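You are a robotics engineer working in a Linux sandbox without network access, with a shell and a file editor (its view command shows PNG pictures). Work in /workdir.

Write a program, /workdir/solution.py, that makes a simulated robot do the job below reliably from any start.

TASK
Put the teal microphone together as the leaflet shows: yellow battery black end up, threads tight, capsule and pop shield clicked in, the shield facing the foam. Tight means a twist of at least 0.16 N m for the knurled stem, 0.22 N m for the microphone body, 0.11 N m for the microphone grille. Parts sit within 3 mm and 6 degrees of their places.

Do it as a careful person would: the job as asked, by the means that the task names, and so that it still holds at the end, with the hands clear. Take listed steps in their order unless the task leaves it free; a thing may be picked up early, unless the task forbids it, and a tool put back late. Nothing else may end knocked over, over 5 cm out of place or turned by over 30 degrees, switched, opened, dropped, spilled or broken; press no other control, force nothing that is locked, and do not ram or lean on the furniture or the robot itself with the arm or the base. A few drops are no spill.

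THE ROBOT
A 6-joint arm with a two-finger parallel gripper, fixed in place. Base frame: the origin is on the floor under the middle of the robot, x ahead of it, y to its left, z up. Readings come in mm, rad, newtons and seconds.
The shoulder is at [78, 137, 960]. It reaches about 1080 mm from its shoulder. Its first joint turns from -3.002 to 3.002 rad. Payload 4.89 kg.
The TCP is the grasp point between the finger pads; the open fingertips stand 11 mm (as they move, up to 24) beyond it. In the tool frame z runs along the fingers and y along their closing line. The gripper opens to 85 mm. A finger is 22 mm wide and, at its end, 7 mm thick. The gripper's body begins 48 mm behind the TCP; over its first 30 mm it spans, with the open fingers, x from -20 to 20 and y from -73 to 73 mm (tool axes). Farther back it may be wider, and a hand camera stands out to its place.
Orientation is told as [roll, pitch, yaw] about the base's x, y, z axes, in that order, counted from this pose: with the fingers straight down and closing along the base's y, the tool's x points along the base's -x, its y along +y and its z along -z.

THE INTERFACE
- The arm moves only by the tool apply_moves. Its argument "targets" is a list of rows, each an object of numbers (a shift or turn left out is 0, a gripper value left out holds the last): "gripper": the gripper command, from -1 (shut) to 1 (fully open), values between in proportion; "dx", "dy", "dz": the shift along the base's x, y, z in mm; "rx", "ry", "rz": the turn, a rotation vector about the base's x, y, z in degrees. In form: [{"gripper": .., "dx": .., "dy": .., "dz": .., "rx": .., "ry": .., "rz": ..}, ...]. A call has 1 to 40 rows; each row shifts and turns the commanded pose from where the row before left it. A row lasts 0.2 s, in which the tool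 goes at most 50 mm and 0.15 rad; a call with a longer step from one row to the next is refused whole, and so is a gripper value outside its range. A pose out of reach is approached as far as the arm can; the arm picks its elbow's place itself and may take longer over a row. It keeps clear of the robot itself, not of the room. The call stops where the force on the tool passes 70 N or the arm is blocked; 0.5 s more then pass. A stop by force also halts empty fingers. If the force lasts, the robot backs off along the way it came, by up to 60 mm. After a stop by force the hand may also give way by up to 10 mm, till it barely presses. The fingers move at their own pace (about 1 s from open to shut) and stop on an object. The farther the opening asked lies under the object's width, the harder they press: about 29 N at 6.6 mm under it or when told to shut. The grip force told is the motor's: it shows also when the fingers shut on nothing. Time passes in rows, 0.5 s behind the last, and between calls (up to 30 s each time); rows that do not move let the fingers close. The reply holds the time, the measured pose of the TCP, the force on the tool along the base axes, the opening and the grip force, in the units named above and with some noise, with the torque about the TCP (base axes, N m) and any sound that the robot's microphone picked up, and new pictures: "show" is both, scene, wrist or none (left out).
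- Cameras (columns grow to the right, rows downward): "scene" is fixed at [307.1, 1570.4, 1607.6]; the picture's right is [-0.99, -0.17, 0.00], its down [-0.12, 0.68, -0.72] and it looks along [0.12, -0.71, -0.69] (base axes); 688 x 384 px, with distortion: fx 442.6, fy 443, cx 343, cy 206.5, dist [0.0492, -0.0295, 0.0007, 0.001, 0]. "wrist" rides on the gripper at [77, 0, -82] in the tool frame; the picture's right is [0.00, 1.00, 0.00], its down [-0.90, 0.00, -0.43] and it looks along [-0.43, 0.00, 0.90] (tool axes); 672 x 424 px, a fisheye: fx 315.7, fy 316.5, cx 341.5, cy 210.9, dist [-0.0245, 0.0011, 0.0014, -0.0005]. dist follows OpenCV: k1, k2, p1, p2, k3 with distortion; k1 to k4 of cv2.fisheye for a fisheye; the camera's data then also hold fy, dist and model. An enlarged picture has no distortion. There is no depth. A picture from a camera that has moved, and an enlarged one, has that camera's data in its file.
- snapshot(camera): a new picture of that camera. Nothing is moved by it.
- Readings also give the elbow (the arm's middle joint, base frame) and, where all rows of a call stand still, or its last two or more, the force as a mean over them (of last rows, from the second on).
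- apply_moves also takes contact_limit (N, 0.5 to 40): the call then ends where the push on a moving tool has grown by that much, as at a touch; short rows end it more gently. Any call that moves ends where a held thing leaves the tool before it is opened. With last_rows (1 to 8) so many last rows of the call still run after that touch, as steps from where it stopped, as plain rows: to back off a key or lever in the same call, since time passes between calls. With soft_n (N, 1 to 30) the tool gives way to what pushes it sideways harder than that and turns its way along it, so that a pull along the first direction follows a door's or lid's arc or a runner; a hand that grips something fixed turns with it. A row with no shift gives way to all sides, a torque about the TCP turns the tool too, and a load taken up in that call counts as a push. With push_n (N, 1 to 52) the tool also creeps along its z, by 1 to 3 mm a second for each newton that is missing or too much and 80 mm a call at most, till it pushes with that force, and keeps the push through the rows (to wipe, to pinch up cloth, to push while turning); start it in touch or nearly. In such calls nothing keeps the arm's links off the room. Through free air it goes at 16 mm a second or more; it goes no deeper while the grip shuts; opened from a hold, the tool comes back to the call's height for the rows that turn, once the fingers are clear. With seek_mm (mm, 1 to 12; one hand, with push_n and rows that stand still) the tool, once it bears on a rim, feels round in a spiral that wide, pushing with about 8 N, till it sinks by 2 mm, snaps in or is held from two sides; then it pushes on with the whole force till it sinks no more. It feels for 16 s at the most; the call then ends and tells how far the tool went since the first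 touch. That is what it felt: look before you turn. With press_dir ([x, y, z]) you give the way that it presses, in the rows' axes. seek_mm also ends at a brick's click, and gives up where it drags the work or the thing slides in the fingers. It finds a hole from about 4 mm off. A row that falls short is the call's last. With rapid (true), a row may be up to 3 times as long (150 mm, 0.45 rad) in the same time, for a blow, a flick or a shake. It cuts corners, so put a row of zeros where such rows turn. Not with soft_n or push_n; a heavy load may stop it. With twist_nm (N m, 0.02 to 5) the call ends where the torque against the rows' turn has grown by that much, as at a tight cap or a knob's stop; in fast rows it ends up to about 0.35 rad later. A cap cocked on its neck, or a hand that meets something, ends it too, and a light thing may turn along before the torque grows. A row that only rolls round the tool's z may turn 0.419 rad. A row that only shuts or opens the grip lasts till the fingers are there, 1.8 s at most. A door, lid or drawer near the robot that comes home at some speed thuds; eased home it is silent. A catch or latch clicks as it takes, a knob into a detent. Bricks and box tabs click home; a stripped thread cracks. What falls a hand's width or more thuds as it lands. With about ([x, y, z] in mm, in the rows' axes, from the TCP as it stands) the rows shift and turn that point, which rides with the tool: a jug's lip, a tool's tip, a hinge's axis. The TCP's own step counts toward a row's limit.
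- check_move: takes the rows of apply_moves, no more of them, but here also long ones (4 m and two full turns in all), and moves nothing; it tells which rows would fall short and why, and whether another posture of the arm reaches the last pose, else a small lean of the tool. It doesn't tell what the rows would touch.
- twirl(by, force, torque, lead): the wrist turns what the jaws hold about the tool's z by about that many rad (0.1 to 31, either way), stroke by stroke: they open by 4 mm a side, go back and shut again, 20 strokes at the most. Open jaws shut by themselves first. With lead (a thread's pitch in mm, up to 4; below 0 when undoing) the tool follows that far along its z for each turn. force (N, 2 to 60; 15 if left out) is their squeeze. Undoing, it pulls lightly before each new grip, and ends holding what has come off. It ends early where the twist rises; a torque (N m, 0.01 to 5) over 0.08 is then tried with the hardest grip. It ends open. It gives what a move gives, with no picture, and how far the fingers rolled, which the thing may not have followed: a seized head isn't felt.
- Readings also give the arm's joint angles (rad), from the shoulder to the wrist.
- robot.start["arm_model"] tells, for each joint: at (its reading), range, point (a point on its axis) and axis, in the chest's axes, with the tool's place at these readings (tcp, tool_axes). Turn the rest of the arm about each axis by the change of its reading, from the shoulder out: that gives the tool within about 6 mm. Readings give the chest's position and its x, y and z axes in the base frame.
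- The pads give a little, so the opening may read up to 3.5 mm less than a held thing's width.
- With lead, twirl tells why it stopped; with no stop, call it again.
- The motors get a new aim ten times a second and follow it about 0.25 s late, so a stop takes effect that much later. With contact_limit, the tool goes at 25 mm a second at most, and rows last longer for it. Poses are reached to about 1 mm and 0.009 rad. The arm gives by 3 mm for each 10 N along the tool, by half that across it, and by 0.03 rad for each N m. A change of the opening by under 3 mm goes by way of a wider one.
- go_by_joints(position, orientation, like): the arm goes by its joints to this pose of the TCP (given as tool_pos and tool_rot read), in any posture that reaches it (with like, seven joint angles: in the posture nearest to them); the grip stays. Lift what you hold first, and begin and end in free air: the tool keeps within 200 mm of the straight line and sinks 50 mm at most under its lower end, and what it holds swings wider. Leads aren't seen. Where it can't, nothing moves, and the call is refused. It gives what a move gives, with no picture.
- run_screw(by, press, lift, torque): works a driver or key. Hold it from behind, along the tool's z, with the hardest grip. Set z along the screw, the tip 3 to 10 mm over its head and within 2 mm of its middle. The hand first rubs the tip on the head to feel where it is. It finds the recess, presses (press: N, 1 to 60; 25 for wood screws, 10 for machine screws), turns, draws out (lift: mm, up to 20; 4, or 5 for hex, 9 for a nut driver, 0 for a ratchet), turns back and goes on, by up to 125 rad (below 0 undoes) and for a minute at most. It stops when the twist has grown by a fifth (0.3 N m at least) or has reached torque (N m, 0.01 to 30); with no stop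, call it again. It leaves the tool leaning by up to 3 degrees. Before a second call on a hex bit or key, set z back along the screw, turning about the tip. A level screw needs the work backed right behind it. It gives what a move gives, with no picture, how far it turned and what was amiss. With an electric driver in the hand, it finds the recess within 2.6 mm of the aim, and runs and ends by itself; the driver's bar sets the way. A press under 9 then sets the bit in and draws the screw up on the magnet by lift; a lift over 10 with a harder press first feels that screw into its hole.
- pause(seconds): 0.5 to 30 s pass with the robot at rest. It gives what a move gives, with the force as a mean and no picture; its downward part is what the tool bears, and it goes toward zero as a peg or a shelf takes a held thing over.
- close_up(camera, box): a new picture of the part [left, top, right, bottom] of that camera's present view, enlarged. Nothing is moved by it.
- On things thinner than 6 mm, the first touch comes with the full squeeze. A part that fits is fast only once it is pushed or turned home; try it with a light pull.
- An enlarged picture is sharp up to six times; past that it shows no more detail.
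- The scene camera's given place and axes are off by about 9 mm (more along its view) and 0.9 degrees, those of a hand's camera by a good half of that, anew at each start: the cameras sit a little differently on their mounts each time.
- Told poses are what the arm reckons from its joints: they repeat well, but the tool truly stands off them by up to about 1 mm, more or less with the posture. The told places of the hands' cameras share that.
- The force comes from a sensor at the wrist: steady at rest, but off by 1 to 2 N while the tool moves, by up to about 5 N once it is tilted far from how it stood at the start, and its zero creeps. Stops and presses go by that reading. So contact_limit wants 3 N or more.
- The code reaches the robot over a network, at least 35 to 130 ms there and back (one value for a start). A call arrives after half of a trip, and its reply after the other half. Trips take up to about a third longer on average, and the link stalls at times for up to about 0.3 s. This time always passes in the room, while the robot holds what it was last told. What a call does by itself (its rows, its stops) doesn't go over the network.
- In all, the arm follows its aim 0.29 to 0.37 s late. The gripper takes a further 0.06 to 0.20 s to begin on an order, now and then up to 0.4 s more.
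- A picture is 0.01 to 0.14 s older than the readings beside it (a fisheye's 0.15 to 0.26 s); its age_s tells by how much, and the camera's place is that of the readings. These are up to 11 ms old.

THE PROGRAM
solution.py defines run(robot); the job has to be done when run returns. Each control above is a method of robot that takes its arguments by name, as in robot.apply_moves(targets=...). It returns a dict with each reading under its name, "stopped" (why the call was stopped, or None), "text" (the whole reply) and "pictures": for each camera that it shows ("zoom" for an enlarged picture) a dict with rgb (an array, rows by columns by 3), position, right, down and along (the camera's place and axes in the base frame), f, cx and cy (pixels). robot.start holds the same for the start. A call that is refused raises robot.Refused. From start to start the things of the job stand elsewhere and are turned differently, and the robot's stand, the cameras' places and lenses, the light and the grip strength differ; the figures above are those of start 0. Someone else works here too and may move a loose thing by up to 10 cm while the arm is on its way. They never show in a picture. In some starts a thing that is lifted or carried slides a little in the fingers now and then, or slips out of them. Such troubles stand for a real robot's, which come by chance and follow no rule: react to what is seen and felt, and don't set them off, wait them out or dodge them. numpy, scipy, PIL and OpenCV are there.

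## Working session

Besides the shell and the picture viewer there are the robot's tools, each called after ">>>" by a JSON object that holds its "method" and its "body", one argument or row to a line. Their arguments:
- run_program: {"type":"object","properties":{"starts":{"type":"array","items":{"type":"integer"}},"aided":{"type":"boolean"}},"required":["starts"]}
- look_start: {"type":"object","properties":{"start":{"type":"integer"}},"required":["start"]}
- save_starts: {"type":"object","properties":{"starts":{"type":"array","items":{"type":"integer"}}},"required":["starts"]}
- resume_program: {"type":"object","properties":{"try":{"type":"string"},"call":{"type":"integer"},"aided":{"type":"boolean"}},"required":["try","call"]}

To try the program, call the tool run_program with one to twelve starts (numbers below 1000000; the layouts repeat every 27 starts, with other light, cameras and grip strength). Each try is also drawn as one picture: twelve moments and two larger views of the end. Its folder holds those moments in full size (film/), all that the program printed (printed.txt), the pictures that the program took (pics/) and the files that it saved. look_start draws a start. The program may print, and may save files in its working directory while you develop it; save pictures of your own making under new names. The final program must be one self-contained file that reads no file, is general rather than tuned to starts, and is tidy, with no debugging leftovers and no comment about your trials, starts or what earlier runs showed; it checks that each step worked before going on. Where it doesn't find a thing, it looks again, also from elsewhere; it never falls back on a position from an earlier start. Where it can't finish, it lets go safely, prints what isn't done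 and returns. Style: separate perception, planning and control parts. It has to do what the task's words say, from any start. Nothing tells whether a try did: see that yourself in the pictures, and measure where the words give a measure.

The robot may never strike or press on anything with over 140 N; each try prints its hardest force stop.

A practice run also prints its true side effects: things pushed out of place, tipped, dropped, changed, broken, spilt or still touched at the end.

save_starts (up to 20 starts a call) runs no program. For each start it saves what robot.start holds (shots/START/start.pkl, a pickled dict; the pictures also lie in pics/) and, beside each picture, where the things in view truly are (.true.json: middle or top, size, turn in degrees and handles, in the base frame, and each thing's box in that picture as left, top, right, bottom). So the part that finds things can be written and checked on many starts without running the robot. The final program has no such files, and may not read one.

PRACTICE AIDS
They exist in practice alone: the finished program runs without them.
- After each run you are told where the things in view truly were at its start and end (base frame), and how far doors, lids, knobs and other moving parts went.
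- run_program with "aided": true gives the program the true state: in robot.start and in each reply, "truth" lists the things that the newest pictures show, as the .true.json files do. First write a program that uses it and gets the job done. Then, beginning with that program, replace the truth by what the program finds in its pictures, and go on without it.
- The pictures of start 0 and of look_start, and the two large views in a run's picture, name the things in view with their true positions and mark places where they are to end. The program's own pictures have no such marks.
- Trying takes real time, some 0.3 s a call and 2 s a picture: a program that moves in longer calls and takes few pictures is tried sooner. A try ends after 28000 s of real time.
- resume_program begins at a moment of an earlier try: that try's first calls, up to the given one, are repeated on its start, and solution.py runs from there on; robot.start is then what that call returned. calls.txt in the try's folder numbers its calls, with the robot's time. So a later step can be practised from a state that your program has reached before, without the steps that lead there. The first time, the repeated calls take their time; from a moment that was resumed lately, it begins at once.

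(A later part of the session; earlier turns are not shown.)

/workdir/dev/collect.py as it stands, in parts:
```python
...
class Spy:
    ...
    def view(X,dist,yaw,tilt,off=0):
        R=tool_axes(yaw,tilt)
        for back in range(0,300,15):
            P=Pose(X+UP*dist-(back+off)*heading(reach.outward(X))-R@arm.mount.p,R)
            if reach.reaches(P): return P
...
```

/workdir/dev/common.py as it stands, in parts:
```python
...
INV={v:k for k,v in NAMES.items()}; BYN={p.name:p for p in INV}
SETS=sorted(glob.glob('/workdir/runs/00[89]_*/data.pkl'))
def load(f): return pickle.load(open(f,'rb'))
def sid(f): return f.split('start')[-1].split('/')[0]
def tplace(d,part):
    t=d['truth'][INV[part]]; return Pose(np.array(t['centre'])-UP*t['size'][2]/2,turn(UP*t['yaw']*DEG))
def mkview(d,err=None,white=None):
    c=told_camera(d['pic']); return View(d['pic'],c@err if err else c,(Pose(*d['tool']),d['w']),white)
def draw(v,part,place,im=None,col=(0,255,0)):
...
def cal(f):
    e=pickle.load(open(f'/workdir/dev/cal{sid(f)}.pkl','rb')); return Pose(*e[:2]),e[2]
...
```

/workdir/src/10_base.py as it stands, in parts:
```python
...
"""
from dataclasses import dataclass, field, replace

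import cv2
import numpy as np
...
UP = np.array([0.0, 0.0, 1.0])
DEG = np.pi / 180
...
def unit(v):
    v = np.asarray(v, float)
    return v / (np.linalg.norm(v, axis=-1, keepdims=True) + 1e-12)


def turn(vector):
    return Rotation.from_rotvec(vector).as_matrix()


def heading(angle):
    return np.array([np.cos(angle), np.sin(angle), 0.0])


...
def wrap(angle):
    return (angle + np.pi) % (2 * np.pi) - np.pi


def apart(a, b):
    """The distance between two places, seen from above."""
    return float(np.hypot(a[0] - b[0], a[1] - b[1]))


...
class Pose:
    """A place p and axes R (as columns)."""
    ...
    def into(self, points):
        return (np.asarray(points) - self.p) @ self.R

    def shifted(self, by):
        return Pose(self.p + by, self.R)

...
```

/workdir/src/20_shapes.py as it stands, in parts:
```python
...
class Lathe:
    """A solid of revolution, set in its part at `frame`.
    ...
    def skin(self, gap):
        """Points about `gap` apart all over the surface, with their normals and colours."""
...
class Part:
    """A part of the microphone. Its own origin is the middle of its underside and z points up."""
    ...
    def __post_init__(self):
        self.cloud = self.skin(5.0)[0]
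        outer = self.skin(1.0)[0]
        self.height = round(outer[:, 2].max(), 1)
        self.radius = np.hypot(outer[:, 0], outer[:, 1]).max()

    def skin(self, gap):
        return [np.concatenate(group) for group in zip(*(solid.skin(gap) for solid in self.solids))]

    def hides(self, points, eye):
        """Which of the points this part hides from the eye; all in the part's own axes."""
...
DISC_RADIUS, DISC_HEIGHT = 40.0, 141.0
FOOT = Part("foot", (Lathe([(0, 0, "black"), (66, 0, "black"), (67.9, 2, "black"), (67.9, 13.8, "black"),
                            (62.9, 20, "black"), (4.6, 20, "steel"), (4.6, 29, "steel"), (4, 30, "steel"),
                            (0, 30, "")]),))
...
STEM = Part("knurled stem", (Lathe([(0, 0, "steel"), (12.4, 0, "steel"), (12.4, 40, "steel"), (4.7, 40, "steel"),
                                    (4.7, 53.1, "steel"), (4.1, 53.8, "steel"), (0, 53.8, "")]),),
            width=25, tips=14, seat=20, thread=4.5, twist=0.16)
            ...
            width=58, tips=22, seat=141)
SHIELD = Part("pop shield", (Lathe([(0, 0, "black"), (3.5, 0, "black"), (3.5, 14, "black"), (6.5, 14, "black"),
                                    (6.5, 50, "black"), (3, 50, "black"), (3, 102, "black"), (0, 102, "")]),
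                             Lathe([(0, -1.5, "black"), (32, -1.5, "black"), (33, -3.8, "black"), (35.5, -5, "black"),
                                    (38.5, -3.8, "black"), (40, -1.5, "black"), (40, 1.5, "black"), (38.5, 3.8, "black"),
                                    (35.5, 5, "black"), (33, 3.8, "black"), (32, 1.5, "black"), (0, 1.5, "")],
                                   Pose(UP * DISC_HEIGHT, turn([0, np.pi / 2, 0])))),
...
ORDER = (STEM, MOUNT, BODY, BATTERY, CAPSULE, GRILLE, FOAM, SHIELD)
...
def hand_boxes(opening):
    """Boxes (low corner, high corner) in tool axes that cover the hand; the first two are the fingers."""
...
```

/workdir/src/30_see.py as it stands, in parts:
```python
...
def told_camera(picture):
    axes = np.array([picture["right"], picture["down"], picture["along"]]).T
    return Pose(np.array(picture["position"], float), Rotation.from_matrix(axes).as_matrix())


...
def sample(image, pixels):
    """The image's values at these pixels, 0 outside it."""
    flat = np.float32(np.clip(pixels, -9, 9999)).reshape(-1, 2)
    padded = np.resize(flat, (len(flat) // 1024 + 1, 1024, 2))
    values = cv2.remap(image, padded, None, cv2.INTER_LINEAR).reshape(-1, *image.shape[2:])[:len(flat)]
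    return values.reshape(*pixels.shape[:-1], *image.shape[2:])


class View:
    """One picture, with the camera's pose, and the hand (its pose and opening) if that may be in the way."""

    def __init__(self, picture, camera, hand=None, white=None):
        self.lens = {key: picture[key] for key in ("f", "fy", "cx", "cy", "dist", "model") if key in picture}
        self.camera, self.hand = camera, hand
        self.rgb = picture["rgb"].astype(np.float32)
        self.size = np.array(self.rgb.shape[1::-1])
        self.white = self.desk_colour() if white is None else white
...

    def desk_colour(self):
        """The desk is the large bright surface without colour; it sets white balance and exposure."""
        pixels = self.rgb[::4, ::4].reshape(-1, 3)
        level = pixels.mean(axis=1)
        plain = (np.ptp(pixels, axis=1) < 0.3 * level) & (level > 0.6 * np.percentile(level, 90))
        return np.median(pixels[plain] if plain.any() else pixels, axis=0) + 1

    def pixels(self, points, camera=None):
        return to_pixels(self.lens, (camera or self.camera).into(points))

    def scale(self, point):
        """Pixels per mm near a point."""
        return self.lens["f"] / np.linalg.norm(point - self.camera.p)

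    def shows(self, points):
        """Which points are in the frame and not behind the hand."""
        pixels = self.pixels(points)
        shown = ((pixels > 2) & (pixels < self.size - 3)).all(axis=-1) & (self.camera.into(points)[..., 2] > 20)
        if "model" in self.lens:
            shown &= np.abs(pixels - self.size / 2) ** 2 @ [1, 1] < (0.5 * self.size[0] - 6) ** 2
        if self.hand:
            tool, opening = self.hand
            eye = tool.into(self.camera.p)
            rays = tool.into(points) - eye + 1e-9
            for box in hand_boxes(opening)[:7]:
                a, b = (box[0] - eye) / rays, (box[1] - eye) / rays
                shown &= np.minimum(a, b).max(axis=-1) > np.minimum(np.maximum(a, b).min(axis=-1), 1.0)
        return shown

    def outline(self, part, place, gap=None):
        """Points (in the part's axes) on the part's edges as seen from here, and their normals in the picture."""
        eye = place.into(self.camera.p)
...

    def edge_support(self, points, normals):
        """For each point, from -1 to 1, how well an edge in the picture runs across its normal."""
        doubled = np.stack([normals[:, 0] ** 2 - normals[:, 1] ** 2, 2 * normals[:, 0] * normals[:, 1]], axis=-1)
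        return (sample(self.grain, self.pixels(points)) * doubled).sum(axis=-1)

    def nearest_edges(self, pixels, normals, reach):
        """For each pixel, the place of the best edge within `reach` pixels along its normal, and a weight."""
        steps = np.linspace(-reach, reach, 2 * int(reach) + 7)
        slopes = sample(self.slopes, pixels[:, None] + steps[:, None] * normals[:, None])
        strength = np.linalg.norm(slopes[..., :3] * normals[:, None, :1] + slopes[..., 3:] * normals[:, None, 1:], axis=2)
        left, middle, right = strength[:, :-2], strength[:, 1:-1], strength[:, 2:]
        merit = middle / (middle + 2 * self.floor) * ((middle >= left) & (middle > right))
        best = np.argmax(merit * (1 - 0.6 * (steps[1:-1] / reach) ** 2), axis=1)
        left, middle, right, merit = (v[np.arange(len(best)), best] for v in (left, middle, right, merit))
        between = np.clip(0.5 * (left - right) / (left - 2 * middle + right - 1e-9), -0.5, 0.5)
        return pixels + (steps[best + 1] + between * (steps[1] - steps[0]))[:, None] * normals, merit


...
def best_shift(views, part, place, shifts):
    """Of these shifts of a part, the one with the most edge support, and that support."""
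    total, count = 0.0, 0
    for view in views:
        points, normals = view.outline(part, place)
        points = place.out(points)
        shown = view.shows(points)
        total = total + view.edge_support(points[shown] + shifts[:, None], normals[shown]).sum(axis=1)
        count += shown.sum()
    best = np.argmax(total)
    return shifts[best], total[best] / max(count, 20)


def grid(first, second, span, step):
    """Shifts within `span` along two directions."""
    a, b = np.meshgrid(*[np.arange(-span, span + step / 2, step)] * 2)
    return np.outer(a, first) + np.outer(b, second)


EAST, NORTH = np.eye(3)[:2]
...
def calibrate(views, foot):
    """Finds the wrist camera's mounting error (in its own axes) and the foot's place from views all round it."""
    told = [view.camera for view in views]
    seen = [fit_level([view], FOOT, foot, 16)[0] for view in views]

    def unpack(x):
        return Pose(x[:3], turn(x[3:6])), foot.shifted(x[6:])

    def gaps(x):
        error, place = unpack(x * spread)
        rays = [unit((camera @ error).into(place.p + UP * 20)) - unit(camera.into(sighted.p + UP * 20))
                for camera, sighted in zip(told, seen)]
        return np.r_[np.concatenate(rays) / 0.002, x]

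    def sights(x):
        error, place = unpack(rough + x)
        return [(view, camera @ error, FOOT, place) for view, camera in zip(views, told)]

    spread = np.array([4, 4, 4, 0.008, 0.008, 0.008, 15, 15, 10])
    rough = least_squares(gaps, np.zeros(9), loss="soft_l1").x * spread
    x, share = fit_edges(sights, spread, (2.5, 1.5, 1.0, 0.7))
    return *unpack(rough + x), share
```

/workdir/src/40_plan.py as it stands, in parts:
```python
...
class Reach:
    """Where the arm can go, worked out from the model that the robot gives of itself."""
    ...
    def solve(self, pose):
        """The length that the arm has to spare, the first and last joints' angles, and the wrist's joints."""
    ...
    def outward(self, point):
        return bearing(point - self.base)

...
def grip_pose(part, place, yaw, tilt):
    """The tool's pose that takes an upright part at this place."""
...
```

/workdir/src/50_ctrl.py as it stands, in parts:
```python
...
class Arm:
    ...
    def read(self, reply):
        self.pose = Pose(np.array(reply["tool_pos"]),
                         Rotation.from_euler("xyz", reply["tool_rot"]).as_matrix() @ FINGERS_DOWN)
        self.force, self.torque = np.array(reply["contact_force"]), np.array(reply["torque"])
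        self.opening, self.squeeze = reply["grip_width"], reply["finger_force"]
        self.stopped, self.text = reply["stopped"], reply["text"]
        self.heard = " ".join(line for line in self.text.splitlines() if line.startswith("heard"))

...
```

```bash
cd /workdir; cat dev/grid.py dev/t_cal.py dev/t_prof.py dev/t_sh.py; python3 - <<'E'
exec(open('dev/common.py').read())
D,st=load(SETS[0])
print([d['tag'] for d in D])
for n,t in D[1]['truth'].items(): print(n,t)
print({k:(v if k!='pictures' and k!='truth' and k!='text' else '...') for k,v in st.items()})
print({k:v for k,v in D[1]['pic'].items() if k!='rgb'})
print({k:v for k,v in D[0]['pic'].items() if k!='rgb'})
E
```

```text
import sys,cv2,numpy as np
def grid(files,cols,scale=1.0,out='/workdir/dev/m.png'):
    ims=[cv2.imread(f) if isinstance(f,str) else f for f in files]
    ims=[cv2.resize(i,None,fx=scale,fy=scale,interpolation=cv2.INTER_AREA) for i in ims]
    h=max(i.shape[0] for i in ims);w=max(i.shape[1] for i in ims)
    n=-(-len(ims)//cols);M=np.zeros((n*h,cols*w,3),np.uint8)
    for k,i in enumerate(ims): M[k//cols*h:k//cols*h+i.shape[0],k%cols*w:k%cols*w+i.shape[1]]=i
    cv2.imwrite(out,M)
if __name__=='__main__': grid(sys.argv[3:],int(sys.argv[1]),float(sys.argv[2]))
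from common import *
ims=[]
for f in SETS:
    D,st=load(f); C=[d for d in D if d['tag']=='calib']; V=[mkview(d) for d in C]; t=time.time()
    F=tplace(C[0],FOOT); err,pl,sh=calibrate(V,F.shifted([3,-3,0]))
    print(sid(f),len(V),err.p.round(1),np.degrees(Rotation.from_matrix(err.R).as_rotvec()).round(2),(pl.p-F.p).round(2),round(sh,2),'each',[float(np.linalg.norm(fit_level([v],FOOT,pl,2)[0].p-pl.p).round(2)) for v in V],round(time.time()-t,1),round(V[0].floor,3))
    pickle.dump((err.p,err.R,pl.p),open(f'/workdir/dev/cal{sid(f)}.pkl','wb'))
    if len(ims)<3: ims+=[draw(v,FOOT,pl) for v in (V[0],V[3],V[4])]
montage(ims,3,.85)
from common import *
import gc
# outlines with symbolic parameters
SP={
'foot':("[(0,0,'black'),(a,0,'black'),(R,b,'black'),(R,c,'black'),(d,20,'black'),(e,20,'steel'),(e,g,'steel'),(h,i,'steel'),(0,i,'')]",dict(a=66,R=68,b=4,c=15,d=63,e=4.9,g=29,h=4,i=30)),
'knurled stem':("[(0,0,'steel'),(a,0,'steel'),(R,b,'steel'),(e,b,'steel'),(e,g,'steel'),(h,i,'steel'),(0,i,'')]",dict(a=12.4,R=12.4,b=40,e=4.9,g=53,h=4,i=54)),
'shock mount':("[(5.8,0,'black'),(q,0,'black'),(R,a,'red'),(R,b,'black'),(R,c,'red'),(R,d,'black'),(p,H,'black'),(e,H,'black'),(g,h,'black'),(g,4,'black'),(i,4,'grey'),(i,0,'')]",dict(q=29,p=29,R=29,a=8,b=12,c=14.5,d=18.5,H=22,e=25,g=23,h=20,i=5.8)),
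'body':("[(0,0,'teal'),(q,0,'teal'),(R,a,'steel'),(R,b,'teal'),(p,c,'teal'),(d,c,'gold'),(d,H,'gold'),(e,H,'gold'),(e,g,'teal'),(h,g,'teal'),(i,j,'black'),(i,30,'black'),(0,30,'')]",dict(q=21,p=21,R=21,a=62,b=66,c=75,d=18,H=82,e=15.5,g=75,h=8.7,i=7.6,j=74)),
'battery':("[(0,0,'gold'),(q,0,'gold'),(R,a,'black'),(p,b,'black'),(c,b,'steel'),(c,H,'steel'),(0,H,'')]",dict(q=7,R=7,p=7,a=38.5,b=49,c=2.7,H=50)),
'capsule':("[(0,0,'gold'),(q,0,'gold'),(R,a,'white'),(R,b,'gold'),(p,H,'gold'),(c,H,'gold'),(c,H-.5,'gold'),(0,H-.5,'')]",dict(q=15,R=15,p=15,a=15,b=27,H=34,c=12)),
'grille':("[(0,0,'steel'),(q,0,'steel'),(R,a,'grey'),(p,38,'grey'),(b,43,'grey'),(c,47,'grey'),(12,d,'grey'),(0,50,'')]",dict(q=21,R=21,p=21,a=10,b=20,c=17,d=49)),
'foam cover':("[(0,0,'orange'),(a,0,'orange'),(R,8,'orange'),(p,b,'orange'),(c,d,'orange'),(0,58,'')]",dict(a=27.5,R=29,p=29,b=47,c=25.5,d=56)),
}
def outline(n,v): return eval(SP[n][0],dict(v))
val={n:dict(SP[n][1]) for n in SP}
idx={}; 
def I(k,n=1):
    if k not in idx: idx[k]=np.arange(n)+sum(len(v) for v in idx.values())
    return idx[k]
obs=[]; cams={}; pos={}; tru={}; dz={}
for f in SETS:
    D,st=load(f); s=sid(f); err,fp=cal(f); cams[s]=np.r_[err.p,Rotation.from_matrix(err.R).as_rotvec()*300]; dz[s]=0.
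    for n in SP:
        L=[d for d in D if d['tag']=='calib'] if n=='foot' else [[d for d in D if d['tag']==t+' '+n][-1] for t in('hover','near')]
        P=tplace(L[-1],BYN[n]).p*[1,1,0]+760*UP
        L=[d for d in L if apart(tplace(d,BYN[n]).p,P)<1.5]
        tru[s,n]=P; pos[s,n]=fit_level([mkview(d,err) for d in L],BYN[n],Pose(P),3)[0].p[:2]
        for d in L:
            v=mkview(d); v.rgb=v.tone=v.grain=None; v.slopes=v.slopes.astype(np.float16); obs.append((s,n,v,v.camera))
    del D,st; gc.collect()
for s in cams: I(('c',s),6); I(('z',s))
for k in pos: I(k,2)
for n in val: I(n,len(val[n]))
N=sum(len(v) for v in idx.values())
for it,reach in enumerate([1.5,1.2,1,.8,.6,.6,.5]):
    H=np.zeros((N,N)); g=np.zeros(N); stats={}
    parts={n:Part(n,(Lathe(outline(n,val[n])),)) for n in val}
    for s,n,v,told in obs:
        keys=list(val[n]); x0=np.r_[cams[s],dz[s],pos[s,n],[val[n][k] for k in keys]]
        cam=lambda x: told@Pose(x[:3],turn(x[3:6]/300)); pl=lambda x: Pose(np.array([x[7],x[8],760+x[6]]))
        v.camera=cam(x0); pts,nr=v.outline(parts[n],pl(x0)); ok=v.shows(pl(x0).out(pts)); pts,nr=pts[ok],nr[ok]
        L=parts[n].solids[0]; rz=np.c_[np.hypot(pts[:,0],pts[:,1]),pts[:,2]]
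        t=np.clip(((rz[:,None]-L.corners[:-1])*L.runs).sum(2)/(L.runs**2).sum(1),0,1); seg=np.linalg.norm(L.corners[:-1]+t[...,None]*L.runs-rz[:,None],axis=2).argmin(1); t=t[np.arange(len(t)),seg]; dirs=unit(pts*[1,1,0])
        sc=v.scale(pl(x0).p+UP*parts[n].height/2); s16=v.slopes; v.slopes=s16.astype(np.float32)
        found,merit=v.nearest_edges(v.pixels(pl(x0).out(pts)),nr,max(1.5,reach*sc)); v.slopes=s16
        def res(x):
            C=np.array([r[:2] for r in outline(n,dict(zip(keys,x[9:])))],float); q=C[seg]*(1-t[:,None])+C[seg+1]*t[:,None]
            return ((v.pixels(pl(x).out(dirs*q[:,:1]+UP*q[:,1:]),cam(x))-found)*nr).sum(1)/sc
        r=res(x0); J=np.array([(res(x0+e)-r)/1e-3 for e in 1e-3*np.eye(len(x0))]).T; w=merit/(1+(r/(reach*.3))**2)/.25**2
        ii=np.r_[I(('c',s)),I(('z',s)),I((s,n)),I(n)]; H[np.ix_(ii,ii)]+=J.T@(J*w[:,None]); g[ii]+=J.T@(w*r); stats.setdefault(n,[]).append(np.median(np.abs(r)))
    def prior(k,cur,mean,sig): i=I(k); H[i,i]+=1/sig**2; g[i]+=(np.array(cur)-mean)/sig**2
    for s in cams: prior(('c',s),cams[s],0,4.); prior(('z',s),[dz[s]],0,.3)
    for k in pos: prior(k,pos[k],tru[k][:2],.7)
    for n in val: prior(n,list(val[n].values()),np.array(list(SP[n][1].values())),.5)
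    d=-np.linalg.solve(H,g)
    for s in cams: cams[s]=cams[s]+d[I(('c',s))]; dz[s]+=d[I(('z',s))][0]
    for k in pos: pos[k]=pos[k]+d[I(k)]
    for n in val: val[n]=dict(zip(val[n],np.array(list(val[n].values()))+d[I(n)]))
for n in val: print(n,np.mean(stats[n]).round(3),[(round(float(a),1),round(float(b),1)) for a,b,c in outline(n,val[n])])
for s in cams: print(s,cams[s].round(1),round(dz[s],2),np.abs([pos[s,n]-tru[s,n][:2] for n in val]).max().round(2)); pickle.dump((cams[s][:3],turn(cams[s][3:]/300),np.r_[pos[s,'foot'],760+dz[s]]),open(f'/workdir/dev/cal{s}.pkl','wb'))
pickle.dump((pos,dz),open('pos.pkl','wb'))
from common import *
ims=[]
for k in (0,1,3):
    f=SETS[k]; D,st=load(f); err,fp=cal(f)
    d=[d for d in D if d['tag']=='held pop shield'][-1]; v=mkview(d,err); t=d['truth']['pop shield']
    c=np.array(t['centre']); u=v.pixels(c-UP*60).astype(int); im=np.uint8(255*(v.rgb/255)**.6)[:,:,::-1]
    ims.append(cv2.resize(im[max(0,u[1]-70):u[1]+70,u[0]-70:u[0]+70],(500,500),interpolation=cv2.INTER_CUBIC))
    if k==1:
        for n in ('knurled stem','battery','shock mount'):
            d=[d for d in D if d['tag']=='held '+n][-1]; v=mkview(d,err); P=tplace(d,BYN[n]); ims.append(cv2.resize(draw(v,BYN[n],P),(500,500),interpolation=cv2.INTER_AREA))
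montage(ims,6,.66)
['scene', 'survey', 'survey', 'survey', 'survey', 'survey', 'survey', 'calib', 'calib', 'calib', 'calib', 'calib', 'calib', 'hover knurled stem', 'wide', 'near knurled stem', 'grip knurled stem', 'held knurled stem', 'wide', 'after', 'hover shock mount', 'wide', 'near shock mount', 'grip shock mount', 'held shock mount', 'wide', 'after', 'hover body', 'wide', 'near body', 'grip body', 'held body', 'wide', 'after', 'hover battery', 'wide', 'near battery', 'grip battery', 'held battery', 'wide', 'after', 'hover capsule', 'wide', 'near capsule', 'grip capsule', 'held capsule', 'wide', 'after', 'hover grille', 'wide', 'near grille', 'grip grille', 'held grille', 'wide', 'after', 'hover foam cover', 'wide', 'near foam cover', 'grip foam cover', 'held foam cover', 'wide', 'after', 'hover pop shield', 'wide', 'near pop shield', 'grip pop shield', 'held pop shield', 'wide', 'after']
round microphone foot {'name': 'round microphone foot', 'centre': [458.0, 613.0, 778.0], 'size': [136.0, 136.0, 36.0], 'yaw': -161.0, 'tilt': 0, 'foot_top_z': [760.0, 796.0]}
shock mount {'name': 'shock mount', 'centre': [513.0, 410.0, 771.0], 'size': [58.0, 58.0, 22.0], 'yaw': -128.0, 'tilt': 0, 'foot_top_z': [760.0, 782.0]}
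yellow battery {'name': 'yellow battery', 'centre': [695.0, 424.0, 785.0], 'size': [14.0, 14.0, 50.0], 'yaw': -156.0, 'tilt': 0, 'foot_top_z': [760.0, 810.0]}
foam cover {'name': 'foam cover', 'centre': [298.0, 788.0, 789.0], 'size': [58.0, 58.0, 58.0], 'yaw': -51.0, 'tilt': 0, 'foot_top_z': [760.0, 818.0]}
knurled stem {'name': 'knurled stem', 'centre': [219.0, 721.0, 787.0], 'size': [25.0, 25.0, 54.0], 'yaw': -63.0, 'tilt': 0, 'foot_top_z': [760.0, 814.0]}
microphone body {'name': 'microphone body', 'centre': [273.0, 687.0, 801.0], 'size': [42.0, 42.0, 82.0], 'yaw': -76.0, 'tilt': 0, 'foot_top_z': [760.0, 842.0]}
microphone capsule {'name': 'microphone capsule', 'centre': [672.0, 545.0, 777.0], 'size': [30.0, 30.0, 34.0], 'yaw': 100.0, 'tilt': 0, 'foot_top_z': [760.0, 794.0]}
microphone grille {'name': 'microphone grille', 'centre': [373.0, 718.0, 785.0], 'size': [42.0, 42.0, 50.0], 'yaw': -41.0, 'tilt': 0, 'foot_top_z': [760.0, 810.0]}
pop shield {'name': 'pop shield', 'centre': [625.0, 480.0, 855.0], 'size': [13.0, 80.0, 181.0], 'yaw': 52.0, 'tilt': 3, 'foot_top_z': [762.0, 947.0]}
wooden parts holder {'name': 'wooden parts holder', 'centre': [607.0, 463.0, 770.0], 'size': [60.0, 100.0, 20.0], 'yaw': -38.0, 'tilt': 0, 'foot_top_z': [760.0, 780.0]}
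marker pen {'name': 'marker pen', 'centre': [718.0, 576.0, 769.0], 'size': [135.0, 20.0, 18.0], 'yaw': -37.0, 'tilt': 0, 'foot_top_z': [760.0, 778.0]}
usb stick {'name': 'usb stick', 'centre': [608.0, 693.0, 764.0], 'size': [58.0, 18.0, 9.0], 'yaw': -25.0, 'tilt': 0, 'foot_top_z': [760.0, 769.0]}
battery charger {'name': 'battery charger', 'centre': [785.0, 728.0, 773.0], 'size': [72.0, 105.0, 27.0], 'yaw': -45.0, 'tilt': 0, 'foot_top_z': [760.0, 787.0]}
white rechargeable battery {'name': 'white rechargeable battery', 'centre': [693.0, 783.0, 770.0], 'size': [14.0, 50.0, 14.0], 'yaw': -36.0, 'tilt': 15, 'foot_top_z': [761.0, 779.0]}
gamepad charging plate {'name': 'gamepad charging plate', 'centre': [926.0, 544.0, 766.0], 'size': [200.0, 140.0, 12.0], 'yaw': -45.0, 'tilt': 0, 'foot_top_z': [760.0, 772.0]}
{'stopped': None, 'text': '...', 'clock': 0.0, 'tool_pos': [128.3, 429.7, 1099.2], 'tool_rot': [0.002, 0.0, -0.002], 'contact_force': [0.0, 0.0, 0.0], 'torque': [0.0, 0.0, 0.0], 'grip_width': 85.3, 'finger_force': 0.1, 'joint angles': [1.1, -0.182, 0.0, 1.847, 1.667, 1.571, 1.101], 'elbow': [19.1, -65.1, 1378.0], 'chest position': [-0.0, 0.1, 960.0], 'chest axes': [[1.0, 0.0, 0.0], [0.0, 1.0, 0.0], [0.0, 0.0, 1.0]], 'truth': '...', 'pictures': '...', 'arm_model': {'at': [1.10008, -0.18099, 0.0, 1.84638, 1.66644, 1.57097, 1.10183], 'range': [[-2.96706, 2.96706], [-1.65806, 1.95477], [0.0, 0.0], [0.03491, 2.86234], [-1.15192, 4.76475], [-2.96706, 2.96706], [-3.05433, 3.05433]], 'point': [[60.0, 0.0, 0.0], [-63.0, 62.6, 0.0], [-63.0, 62.6, 0.0], [19.1, -65.0, 418.1], [196.0, 282.8, 381.0], [82.8, 340.4, 381.0], [128.2, 429.6, 281.1]], 'axis': [[0.0, 0.0, 1.0], [-0.8913, 0.4535, 0.0], [0.0, 0.0, 0.0], [-0.8913, 0.4535, 0.0], [0.8913, -0.4535, 0.0], [-0.4535, -0.8913, -0.0011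], [0.0006, 0.0009, -1.0]], 'slides': [False, False, False, False, False, False, False], 'tcp': [128.3, 429.7, 139.1], 'tool_axes': [[-1.0, 0.0017, -0.0006], [0.0017, 1.0, 0.0009], [0.0006, 0.0009, -1.0]]}}
{'position': array([ 596.2,  441.8, 1189.8]), 'right': array([-0.839 ,  0.5442, -0.0034]), 'down': array([0.5234, 0.8087, 0.2686]), 'along': array([ 0.1489,  0.2236, -0.9632]), 'f': 315.7, 'cx': 341.5, 'cy': 210.9, 'fy': 316.5, 'dist': array([-0.0245,  0.0011,  0.0014, -0.0005]), 'model': 'fisheye', 'age_s': 0.242}
{'position': array([ 349.4, 1406.3, 1672.6]), 'right': array([-0.9949, -0.1011,  0.    ]), 'down': array([-0.0805,  0.7919, -0.6053]), 'along': array([ 0.0612, -0.6022, -0.796 ]), 'f': 395.9, 'cx': 343.0, 'cy': 206.5, 'fy': 396.3, 'dist': array([ 0.0492, -0.0295,  0.0007,  0.001 ,  0.    ]), 'model': 'radial', 'age_s': 0.018}
```

```bash
cd /workdir; python3 - <<'E'
exec(open('dev/common.py').read())
ims=[]
for f in SETS[:2]:
    D,st=load(f)
    S=[d for d in D if d['tag']=='survey']
    ims+= [S[0]['pic']['rgb'][:,:,::-1],S[2]['pic']['rgb'][:,:,::-1],S[4]['pic']['rgb'][:,:,::-1]]
rows=[np.hstack(ims[i:i+3]) for i in (0,3)]
cv2.imwrite('dev/m.png',np.vstack(rows))
E
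```

```text
(no output)
```

View /workdir/dev/m.png

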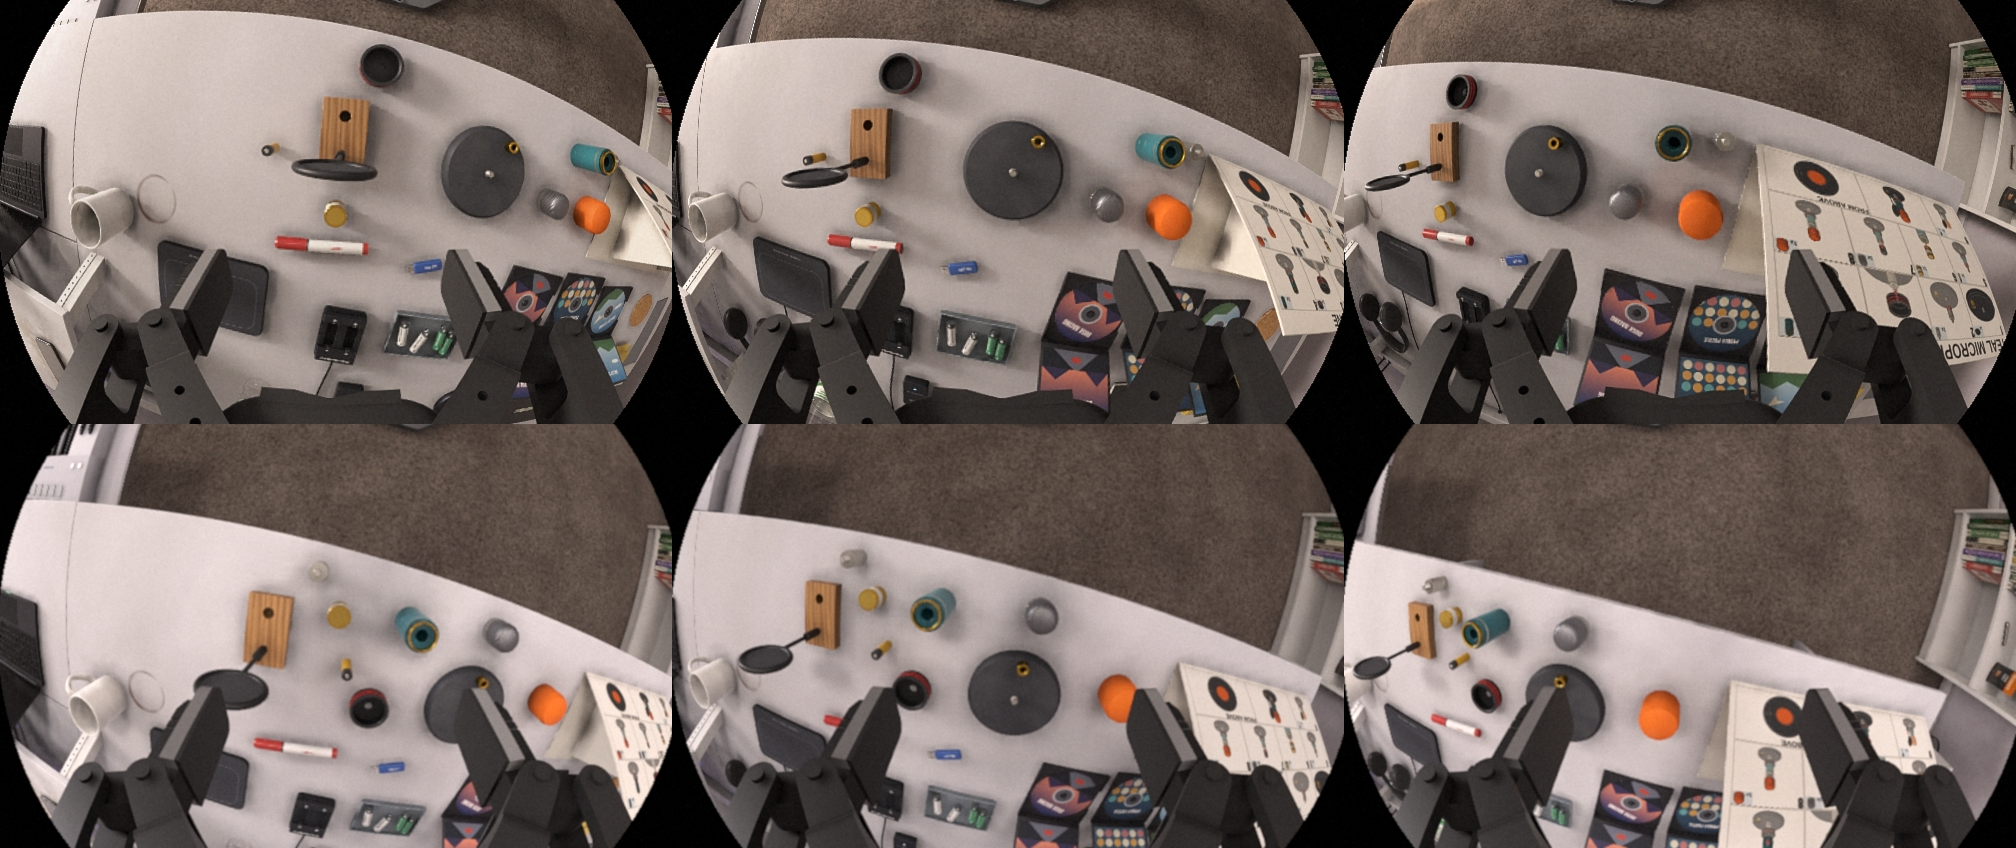

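```bash
cd /workdir; cat > dev/t_reach.py <<'E'
from common import *
import json
for s in range(14):
    st=pickle.load(open(f'/workdir/shots/{s}/start.pkl','rb')); T={}
    for j in glob.glob(f'/workdir/shots/{s}/pics/*.true.json'):
        t=json.load(open(j)); t=t if isinstance(t,list) else t.get('things',t)
        for x in t: T[x['name']]=x
    R=Reach(st); f=T['round microphone foot']; F=np.r_[f['centre'][:2],760]; az=R.outward(F)
    out=[R.solve(grip_pose(p,Pose(F+UP*(p.seat+12)),az,0))[0] for p in ORDER[:-1]]
    S=F+52*heading(f['yaw']*DEG)
    sh=[[R.solve(grip_pose(SHIELD,Pose(S+UP*z),f['yaw']*DEG+k*np.pi/2,t*DEG))[0] for k in(1,-1) for t in (0,25)] for z in (42,)]
    near=sorted((apart(x['centre'],F),n[-7:]) for n,x in T.items() if x is not f)[:2]
    shd=apart(T['pop shield']['centre'],F) if 'pop shield' in T else 0
    print(s,st['chest position'][2],round(apart(F,R.base)),'sock',round(wrap(f['yaw']*DEG-az)/DEG),np.round(out),np.round(sh[0]),[(round(a),b) for a,b in near],round(shd))
E
cd dev; python3 t_reach.py
```

```text
0 959.9 737 sock -105 [182. 177. 167. 161. 152. 151. 149.] [148. 263. 148.  32.] [(138, 'k mount'), (152, 'ed stem')] 283
1 960.0 731 sock 142 [189. 183. 173. 166. 158. 157. 155.] [180. 105. 180. 254.] [(135, ' grille'), (199, 'ne body')] 213
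2 959.9 764 sock 94 [155. 151. 141. 134. 126. 126. 123.] [114.  -4. 114. 230.] [(152, 'k mount'), (166, ' grille')] 262
3 959.9 825 sock 173 [94. 89. 80. 74. 67. 66. 64.] [102.  88. 102. 113.] [(126, 'capsule'), (164, ' grille')] 206
4 960.1 853 sock -20 [66. 62. 53. 48. 40. 40. 38.] [-19.  15. -19. -56.] [(135, 'ed stem'), (139, ' grille')] 295
5 959.9 750 sock 9 [169. 164. 154. 147. 139. 139. 136.] [76. 53. 76. 95.] [(129, 'ne body'), (138, ' grille')] 256
6 960.1 834 sock -21 [85. 81. 72. 66. 58. 58. 56.] [ -1.  36.  -1. -40.] [(142, 'battery'), (148, 'ed stem')] 269
7 959.9 727 sock -9 [192. 187. 177. 170. 161. 160. 158.] [ 98. 110.  98.  82.] [(120, ' grille'), (158, 'k mount')] 278
8 959.9 740 sock -101 [179. 174. 164. 157. 149. 148. 146.] [142. 257. 142.  25.] [(141, ' grille'), (156, 'k mount')] 270
9 959.9 805 sock -11 [114. 110. 101.  95.  87.  86.  84.] [25. 41. 25.  5.] [(122, 'battery'), (136, 'ne body')] 281
10 960.0 694 sock 176 [225. 219. 209. 201. 192. 192. 189.] [224. 218. 224. 225.] [(145, 'k mount'), (147, 'ne body')] 300
11 960.2 915 sock 167 [  5.   1.  -7. -13. -20. -20. -22.] [ 17. -10.  17.  41.] [(127, ' grille'), (155, 'k mount')] 322
12 960.1 789 sock 85 [131. 126. 117. 110. 102. 102. 100.] [ 83. -34.  83. 197.] [(123, ' grille'), (132, 'ne body')] 243
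13 960.0 796 sock -106 [123. 118. 109. 103.  95.  94.  92.] [ 93. 206.  93. -23.] [(109, 'capsule'), (119, 'battery')] 254
```

```bash
cd /workdir; python3 - <<'E'
import re
s=open('src/20_shapes.py').read()
old=s[s.index('SHIELD = Part('):s.index('ORDER = ')]
new='''SHIELD = Part("pop shield", (Lathe([(0, 0, "steel"), (3.5, 0, "steel"), (3.5, 17, "black"), (6.5, 17, "black"),
                                    (6.5, 52, "black"), (3, 52, "black"), (3, 102, "black"), (0, 102, "")]),
                             Lathe([(0, -1, "black"), (32, -1, "black"), (33.2, -2.8, "black"), (36, -4, "black"),
                                    (38.8, -2.8, "black"), (40, -1, "black"), (40, 1, "black"), (38.8, 2.8, "black"),
                                    (36, 4, "black"), (33.2, 2.8, "black"), (32, 1, "black"), (0, 1, "")],
                                   Pose(UP * DISC_HEIGHT, turn([0, np.pi / 2, 0])))),
              width=8, tips=160, seat=22)
'''
s=s.replace(old,new)
s=s.replace('''        self.cloud = self.skin(5.0)[0]
        outer = self.skin(1.0)[0]
        self.height = round(outer[:, 2].max(), 1)
        self.radius = np.hypot(outer[:, 0], outer[:, 1]).max()
''','''        self.cloud = self.skin(5.0)[0]
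        outer = self.skin(1.0)[0]
        self.height = round(outer[:, 2].max(), 1)
        self.radius = np.hypot(outer[:, 0], outer[:, 1]).max()
        self.middle = UP * self.height / 2
        self.patches = self.skin(np.sqrt(len(outer) / 250))
''')
open('src/20_shapes.py','w').write(s)

s=open('src/30_see.py').read()
a=s.index('class View:'); b=s.index('    def desk_colour')
s=s[:a]+'''# Ranges of brightness, red against green, and yellow against blue, all relative to the white desk.
COLOURS = {"black": ((0.0, 0.45), (-0.02, 0.02), (-0.03, 0.03)),
           "grey": ((0.38, 0.76), (-0.015, 0.015), (-0.03, 0.02)),
           "steel": ((0.45, 0.90), (-0.015, 0.015), (-0.005, 0.04)),
           "white": ((0.5, 1.0), (-0.015, 0.03), (-0.02, 0.06)),
           "gold": ((0.2, 0.9), (0.02, 0.12), (0.10, 0.34)),
           "orange": ((0.25, 0.9), (0.19, 0.36), (0.19, 0.36)),
           "red": ((0.1, 0.6), (0.10, 0.36), (0.05, 0.18)),
           "teal": ((0.1, 0.8), (-0.24, -0.06), (-0.16, -0.02))}


class View:
    """One picture, with the camera's pose, and the hand (its pose and opening) if that may be in the way."""

    def __init__(self, picture, hand=None, white=None):
        self.lens = {key: picture[key] for key in ("f", "fy", "cx", "cy", "dist", "model") if key in picture}
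        self.told = self.camera = told_camera(picture)
        self.hand, self.screens = hand, []
        rgb = picture["rgb"].astype(np.float32)
        self.size = np.array(rgb.shape[1::-1])
        self.white = self.desk_colour(rgb) if white is None else white
        blur = 0.7 if "model" in picture else 1.4
        self.colour = cv2.GaussianBlur(rgb / self.white, (0, 0), blur)
        tone = np.sqrt(self.colour + 6 / self.white)
        gx, gy = (cv2.Scharr(tone, -1, dx, 1 - dx) * (blur / 32) for dx in (1, 0))
        self.slopes = np.dstack([gx, gy])
        power = (gx ** 2 + gy ** 2).sum(axis=2)
        self.floor = max(0.008, 3 * float(np.sqrt(np.percentile(power[::3, ::3], 35))))
        self.grain = np.dstack([(gx ** 2 - gy ** 2).sum(axis=2), 2 * (gx * gy).sum(axis=2)]) / (
            power + self.floor ** 2)[..., None]

    @staticmethod
'''+s[b:]
s=s.replace('def desk_colour(self):','def desk_colour(rgb):').replace('pixels = self.rgb[::4, ::4]','pixels = rgb[::4, ::4]')
s=s.replace('''    def pixels(self, points, camera=None):''','''    @cached_property
    def clear(self):
        """1 where the picture shows the room, 0 at its rim and on the hand."""
        mask = np.zeros(self.size[::-1], np.float32)
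        cv2.circle(mask, (self.size // 2).tolist(), int(self.size[0] * (0.49 if "model" in self.lens else 1)), 1, -1)
        if self.hand:
            lattice = np.stack(np.meshgrid(*[np.linspace(0, 1, 6)] * 3), axis=-1).reshape(-1, 3)
            for low, high in hand_boxes(self.hand[1])[:7]:
                pixels = self.pixels(self.hand[0].out(low + lattice * (high - low)))
                cv2.fillConvexPoly(mask, cv2.convexHull(np.int32(np.clip(pixels, -3000, 3000))), 0)
        return mask

    def likeness(self, pixels, colour):
        """From 0 to 1, how well the picture at these pixels has that colour."""
        red, green, blue = np.moveaxis(sample(self.colour, pixels), -1, 0)
        total = red + green + blue
        shade = total / 3, (red - green) / (total + 0.15), ((red + green) / 2 - blue) / (total + 0.15)
        excess = sum(((value - np.clip(value, *span)) / slack) ** 2
                     for value, span, slack in zip(shade, COLOURS[colour], (0.06, 0.018, 0.02)))
        return np.exp(-excess / 2)

    def pixels(self, points, camera=None):''')
s=s.replace('''                shown &= np.minimum(a, b).max(axis=-1) > np.minimum(np.maximum(a, b).min(axis=-1), 1.0)
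        return shown
''','''                shown &= np.minimum(a, b).max(axis=-1) > np.minimum(np.maximum(a, b).min(axis=-1), 1.0)
        for part, place in self.screens:
            shown &= ~part.hides(place.into(points), place.into(self.camera.p))
        return shown
''')
s=s.replace('''    def nearest_edges(self''','''    def colour_match(self, part, place, shifts):
        """For each shift of a part, how well the picture has its colours; small patches count for more."""
        points, normals, colours = part.patches
        eye = place.into(self.camera.p)
        facing = (unit(eye - points) * normals).sum(axis=1)
        facing *= (facing > 0.3) & ~part.hides(points + 0.3 * normals, eye)
        total, weight = np.zeros(len(shifts)), 1e-6
        for colour in sorted(set(colours[facing > 0])):
            chosen = (facing > 0) & (colours == colour)
            pixels = self.pixels(place.out(points[chosen]) + shifts[:, None])
            share = facing[chosen] * sample(self.clear, pixels) / np.sqrt(facing[chosen].sum())
            total += (self.likeness(pixels, colour) * share).sum(axis=1)
            weight += share.sum(axis=1)
        return total / weight

    def evidence(self, part, place, shifts):
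        """For each shift of a part, how well its edges and colours match, and how much of it is in view."""
        points, normals = self.outline(part, place, gap=np.sqrt(part.radius * max(part.radius, part.height)) / 6)
        pixels = self.pixels(place.out(points) + shifts[:, None])
        clear = sample(self.clear, pixels)
        edges = (self.edge_support(pixels, normals) * clear).sum(axis=1) / (clear.sum(axis=1) + 1)
        return np.maximum(edges, 0) * self.colour_match(part, place, shifts), clear.mean(axis=1) ** 2

    def nearest_edges(self''')
s=s.replace('''    def edge_support(self, points, normals):
        """For each point,''','''    def edge_support(self, pixels, normals):
        """For each pixel,''').replace('sample(self.grain, self.pixels(points))','sample(self.grain, pixels)')
s=s.replace('view.edge_support(points[shown] + shifts[:, None], normals[shown])','view.edge_support(view.pixels(points[shown] + shifts[:, None]), normals[shown])')
s=s.replace('    told = [view.camera for view in views]\n','    told = [view.told for view in views]\n')
s+='''def search(views, part, place, span, count=4):
    """The likeliest places of a part within `span` of this one, at the same height, each with its score."""
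    step = float(np.clip(1.5 / max(view.scale(place.p) for view in views), 2.0, 6.0))
    cell, tint, found = grid(EAST, NORTH, 30, step), part.tint, []
    for offset in grid(EAST, NORTH, 60 * np.ceil(span / 60 - 0.5), 60):
        tile = place.shifted(offset)
        hints = [view.likeness(pixels := view.pixels(tile.out(part.core) + cell[:, None]), tint).mean(axis=1)
                 * sample(view.clear, pixels).min(axis=1) for view in views]
        shifts = cell[np.max(hints, axis=0) > 0.3]
        if np.linalg.norm(offset) > span + 40 or not len(shifts):
            continue
        matches, weights = np.array([view.evidence(part, tile, shifts) for view in views]).transpose(1, 0, 2)
        scores = (matches * weights).sum(axis=0) / (weights.sum(axis=0) + 0.15)
        found.append((float(scores.max()), tile.shifted(shifts[np.argmax(scores)])))
    best = []
    for score, spot in sorted(found, key=lambda item: -item[0]):
        if all(apart(spot.p, other.p) > part.radius + 8 for _, other in best):
            best.append((score, spot))
    return best[:count]


'''
open('src/30_see.py','w').write(s)
s=open('src/10_base.py').read()
s=s.replace('from dataclasses import dataclass, field, replace\n','from dataclasses import dataclass, field\nfrom functools import cached_property\n')
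open('src/10_base.py','w').write(s)
s=open('src/20_shapes.py').read()
s=s.replace('''        self.patches = self.skin(np.sqrt(len(outer) / 250))
''','''        self.patches = self.skin(np.sqrt(len(outer) / 250))
        points, normals, colours = self.patches
        self.tint = max(sorted(set(colours)), key=list(colours).count)
        self.core = np.quantile(points[colours == self.tint], [0.3, 0.5, 0.7], axis=0) * UP
''')
open('src/20_shapes.py','w').write(s)
s=open('dev/common.py').read()
s=s.replace('''    c=told_camera(d['pic']); return View(d['pic'],c@err if err else c,(Pose(*d['tool']),d['w']),white)''','''    v=View(d['pic'],(Pose(*d['tool']),d['w']) if d['tag']!='scene' else None,white); v.camera=v.told@err if err else v.told; v.rgb=d['pic']['rgb']; return v''')
open('dev/common.py','w').write(s)
E
cat > dev/t_find.py <<'E'
from common import *
for p in INV: print(p.name,p.tint,p.core[:,2].round(),len(p.patches[0]))
for f in SETS[int(sys.argv[1])::2]:
    D,st=load(f); err,fp=cal(f); S=[d for d in D if d['tag']=='survey']; w=mkview(S[2]).white; V=[mkview(d,err,w) for d in S[::2]]; out=[]; t0=time.time()
    for part in (FOOT,)+ORDER[:-1]:
        T=tplace(S[-1],part).p
        c=search(V,part,Pose(fp),430)
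        out.append('%s %s'%(part.name[-5:],' '.join('%.2f%s'%(s,'*' if apart(p.p,T)<6 else '') for s,p in c[:2])))
    print(sid(f),' | '.join(out),round(time.time()-t0),flush=True)
E
cd dev; export OMP_NUM_THREADS=1 OPENBLAS_NUM_THREADS=1; (python3 t_find.py 0 > o0.txt &  python3 t_find.py 1 > o1.txt; wait); cat o0.txt; tail -4 o1.txt
```

```text
foot black [ 0.  8. 20.] 256
knurled stem steel [11. 24. 33.] 248
shock mount black [ 4.  4. 13.] 250
body teal [20. 36. 52.] 251
battery gold [ 8. 17. 27.] 251
capsule gold [ 2. 10. 30.] 254
grille grey [22. 35. 40.] 251
foam cover orange [12. 26. 41.] 248
pop shield black [113. 131. 149.] 261
1 foot 0.66* 0.23 |  stem 0.16* 0.16 | mount 0.63* 0.21 | body 0.48* 0.06 | ttery 0.55* 0.23 | psule 0.60* 0.19 | rille 0.50* 0.22 | cover 0.72* 0.04 20
0 foot 0.68* 0.13 |  stem 0.49* 0.20 | mount 0.64* 0.21 | body 0.53* 0.06 | ttery 0.45* 0.10 | psule 0.73* 0.20 | rille 0.78* 0.29 | cover 0.82* 0.04 20
2 foot 0.70* 0.23 |  stem 0.28 0.19* | mount 0.76* 0.20 | body 0.54* 0.04 | ttery 0.65* 0.16 | psule 0.63* 0.20 | rille 0.78* 0.29 | cover 0.82* 0.05 23
6 foot 0.66* 0.18 |  stem 0.34* 0.21 | mount 0.55* 0.22 | body 0.41* 0.05 | ttery 0.66* 0.13 | psule 0.57* 0.17 | rille 0.48* 0.22 | cover 0.63* 0.06 20
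11 foot 0.65* 0.15 |  stem 0.33* 0.23 | mount 0.60* 0.19 | body 0.49* 0.02 | ttery 0.57* 0.12 | psule 0.58* 0.16 | rille 0.75* 0.24 | cover 0.71* 0.06 18
13 foot 0.71* 0.24 |  stem 0.29* 0.24 | mount 0.70* 0.21 | body 0.46* 0.04 | ttery 0.52* 0.16 | psule 0.61* 0.21 | rille 0.78* 0.31 | cover 0.75* 0.05 19
4 foot 0.64* 0.21 |  stem 0.42* 0.27 | mount 0.67* 0.18 | body 0.50* 0.05 | ttery 0.51* 0.14 | psule 0.55* 0.18 | rille 0.72* 0.21 | cover 0.72* 0.04 20
9 foot 0.59* 0.23 |  stem 0.27* 0.15 | mount 0.61* 0.21 | body 0.39* 0.04 | ttery 0.53* 0.11 | psule 0.58* 0.14 | rille 0.46* 0.23 | cover 0.53* 0.02 18
```

```bash
cd /workdir; cat > dev/t_stem.py <<'E'
from common import *
ims=[]
for f in SETS:
    D,st=load(f); err,fp=cal(f); S=[d for d in D if d['tag']=='survey']; w=mkview(S[2]).white; V=[mkview(d,err,w) for d in S[::2]]
    part=STEM; T=tplace(S[-1],part); T=Pose(T.p)
    c=search(V,part,Pose(fp),430,3); o=[]
    for s,p in c:
        n=min(S[-1]['truth'].items(),key=lambda kv:apart(kv[1]['centre'],p.p)); o.append('%.2f %s %d'%(s,n[0][-8:],apart(n[1]['centre'],p.p)))
    z=np.zeros((1,3)); p=search(V,part,T,10,1)[0][1]
    print(sid(f),o,[(round(float(v.evidence(part,p,z)[0][0]),2),round(float(v.colour_match(part,p,z)[0]),2)) for v in V])
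    for v in V:
        u=v.pixels(T.p+UP*25); ims.append(cv2.resize(cv2.getRectSubPix(np.ascontiguousarray(v.rgb[:,:,::-1]),(56,56),tuple(map(float,u))),(168,168),interpolation=cv2.INTER_CUBIC))
montage(ims,12)
E
cd dev; python3 t_stem.py
```

```text
1 ['0.16 led stem 2', '0.16 e grille 10', '0.14 ame disc 75'] [(0.0, 0.11), (0.14, 0.69), (0.41, 0.97)]
11 ['0.33 led stem 0', '0.23 e grille 9', '0.12 am cover 114'] [(0.27, 0.86), (0.4, 1.0), (0.36, 0.88)]
0 ['0.49 led stem 0', '0.20 e grille 12', '0.19 one foot 58'] [(0.5, 0.94), (0.5, 0.97), (0.58, 0.95)]
13 ['0.29 led stem 1', '0.24 e grille 11', '0.23  battery 35'] [(0.31, 0.97), (0.19, 0.37), (0.36, 0.95)]
2 ['0.28 e grille 9', '0.19 led stem 2', '0.14 one foot 59'] [(0.25, 0.8), (0.31, 0.5), (0.05, 0.1)]
4 ['0.42 led stem 2', '0.27 e grille 10', '0.14 ame disc 73'] [(0.43, 0.93), (0.44, 0.97), (0.41, 0.96)]
6 ['0.34 led stem 2', '0.21  battery 0', '0.16 ame disc 74'] [(0.41, 0.99), (0.42, 0.93), (0.3, 0.96)]
9 ['0.27 led stem 1', '0.15 e grille 9', '0.14  battery 1'] [(0.28, 0.97), (0.24, 0.93), (0.28, 0.77)]
```

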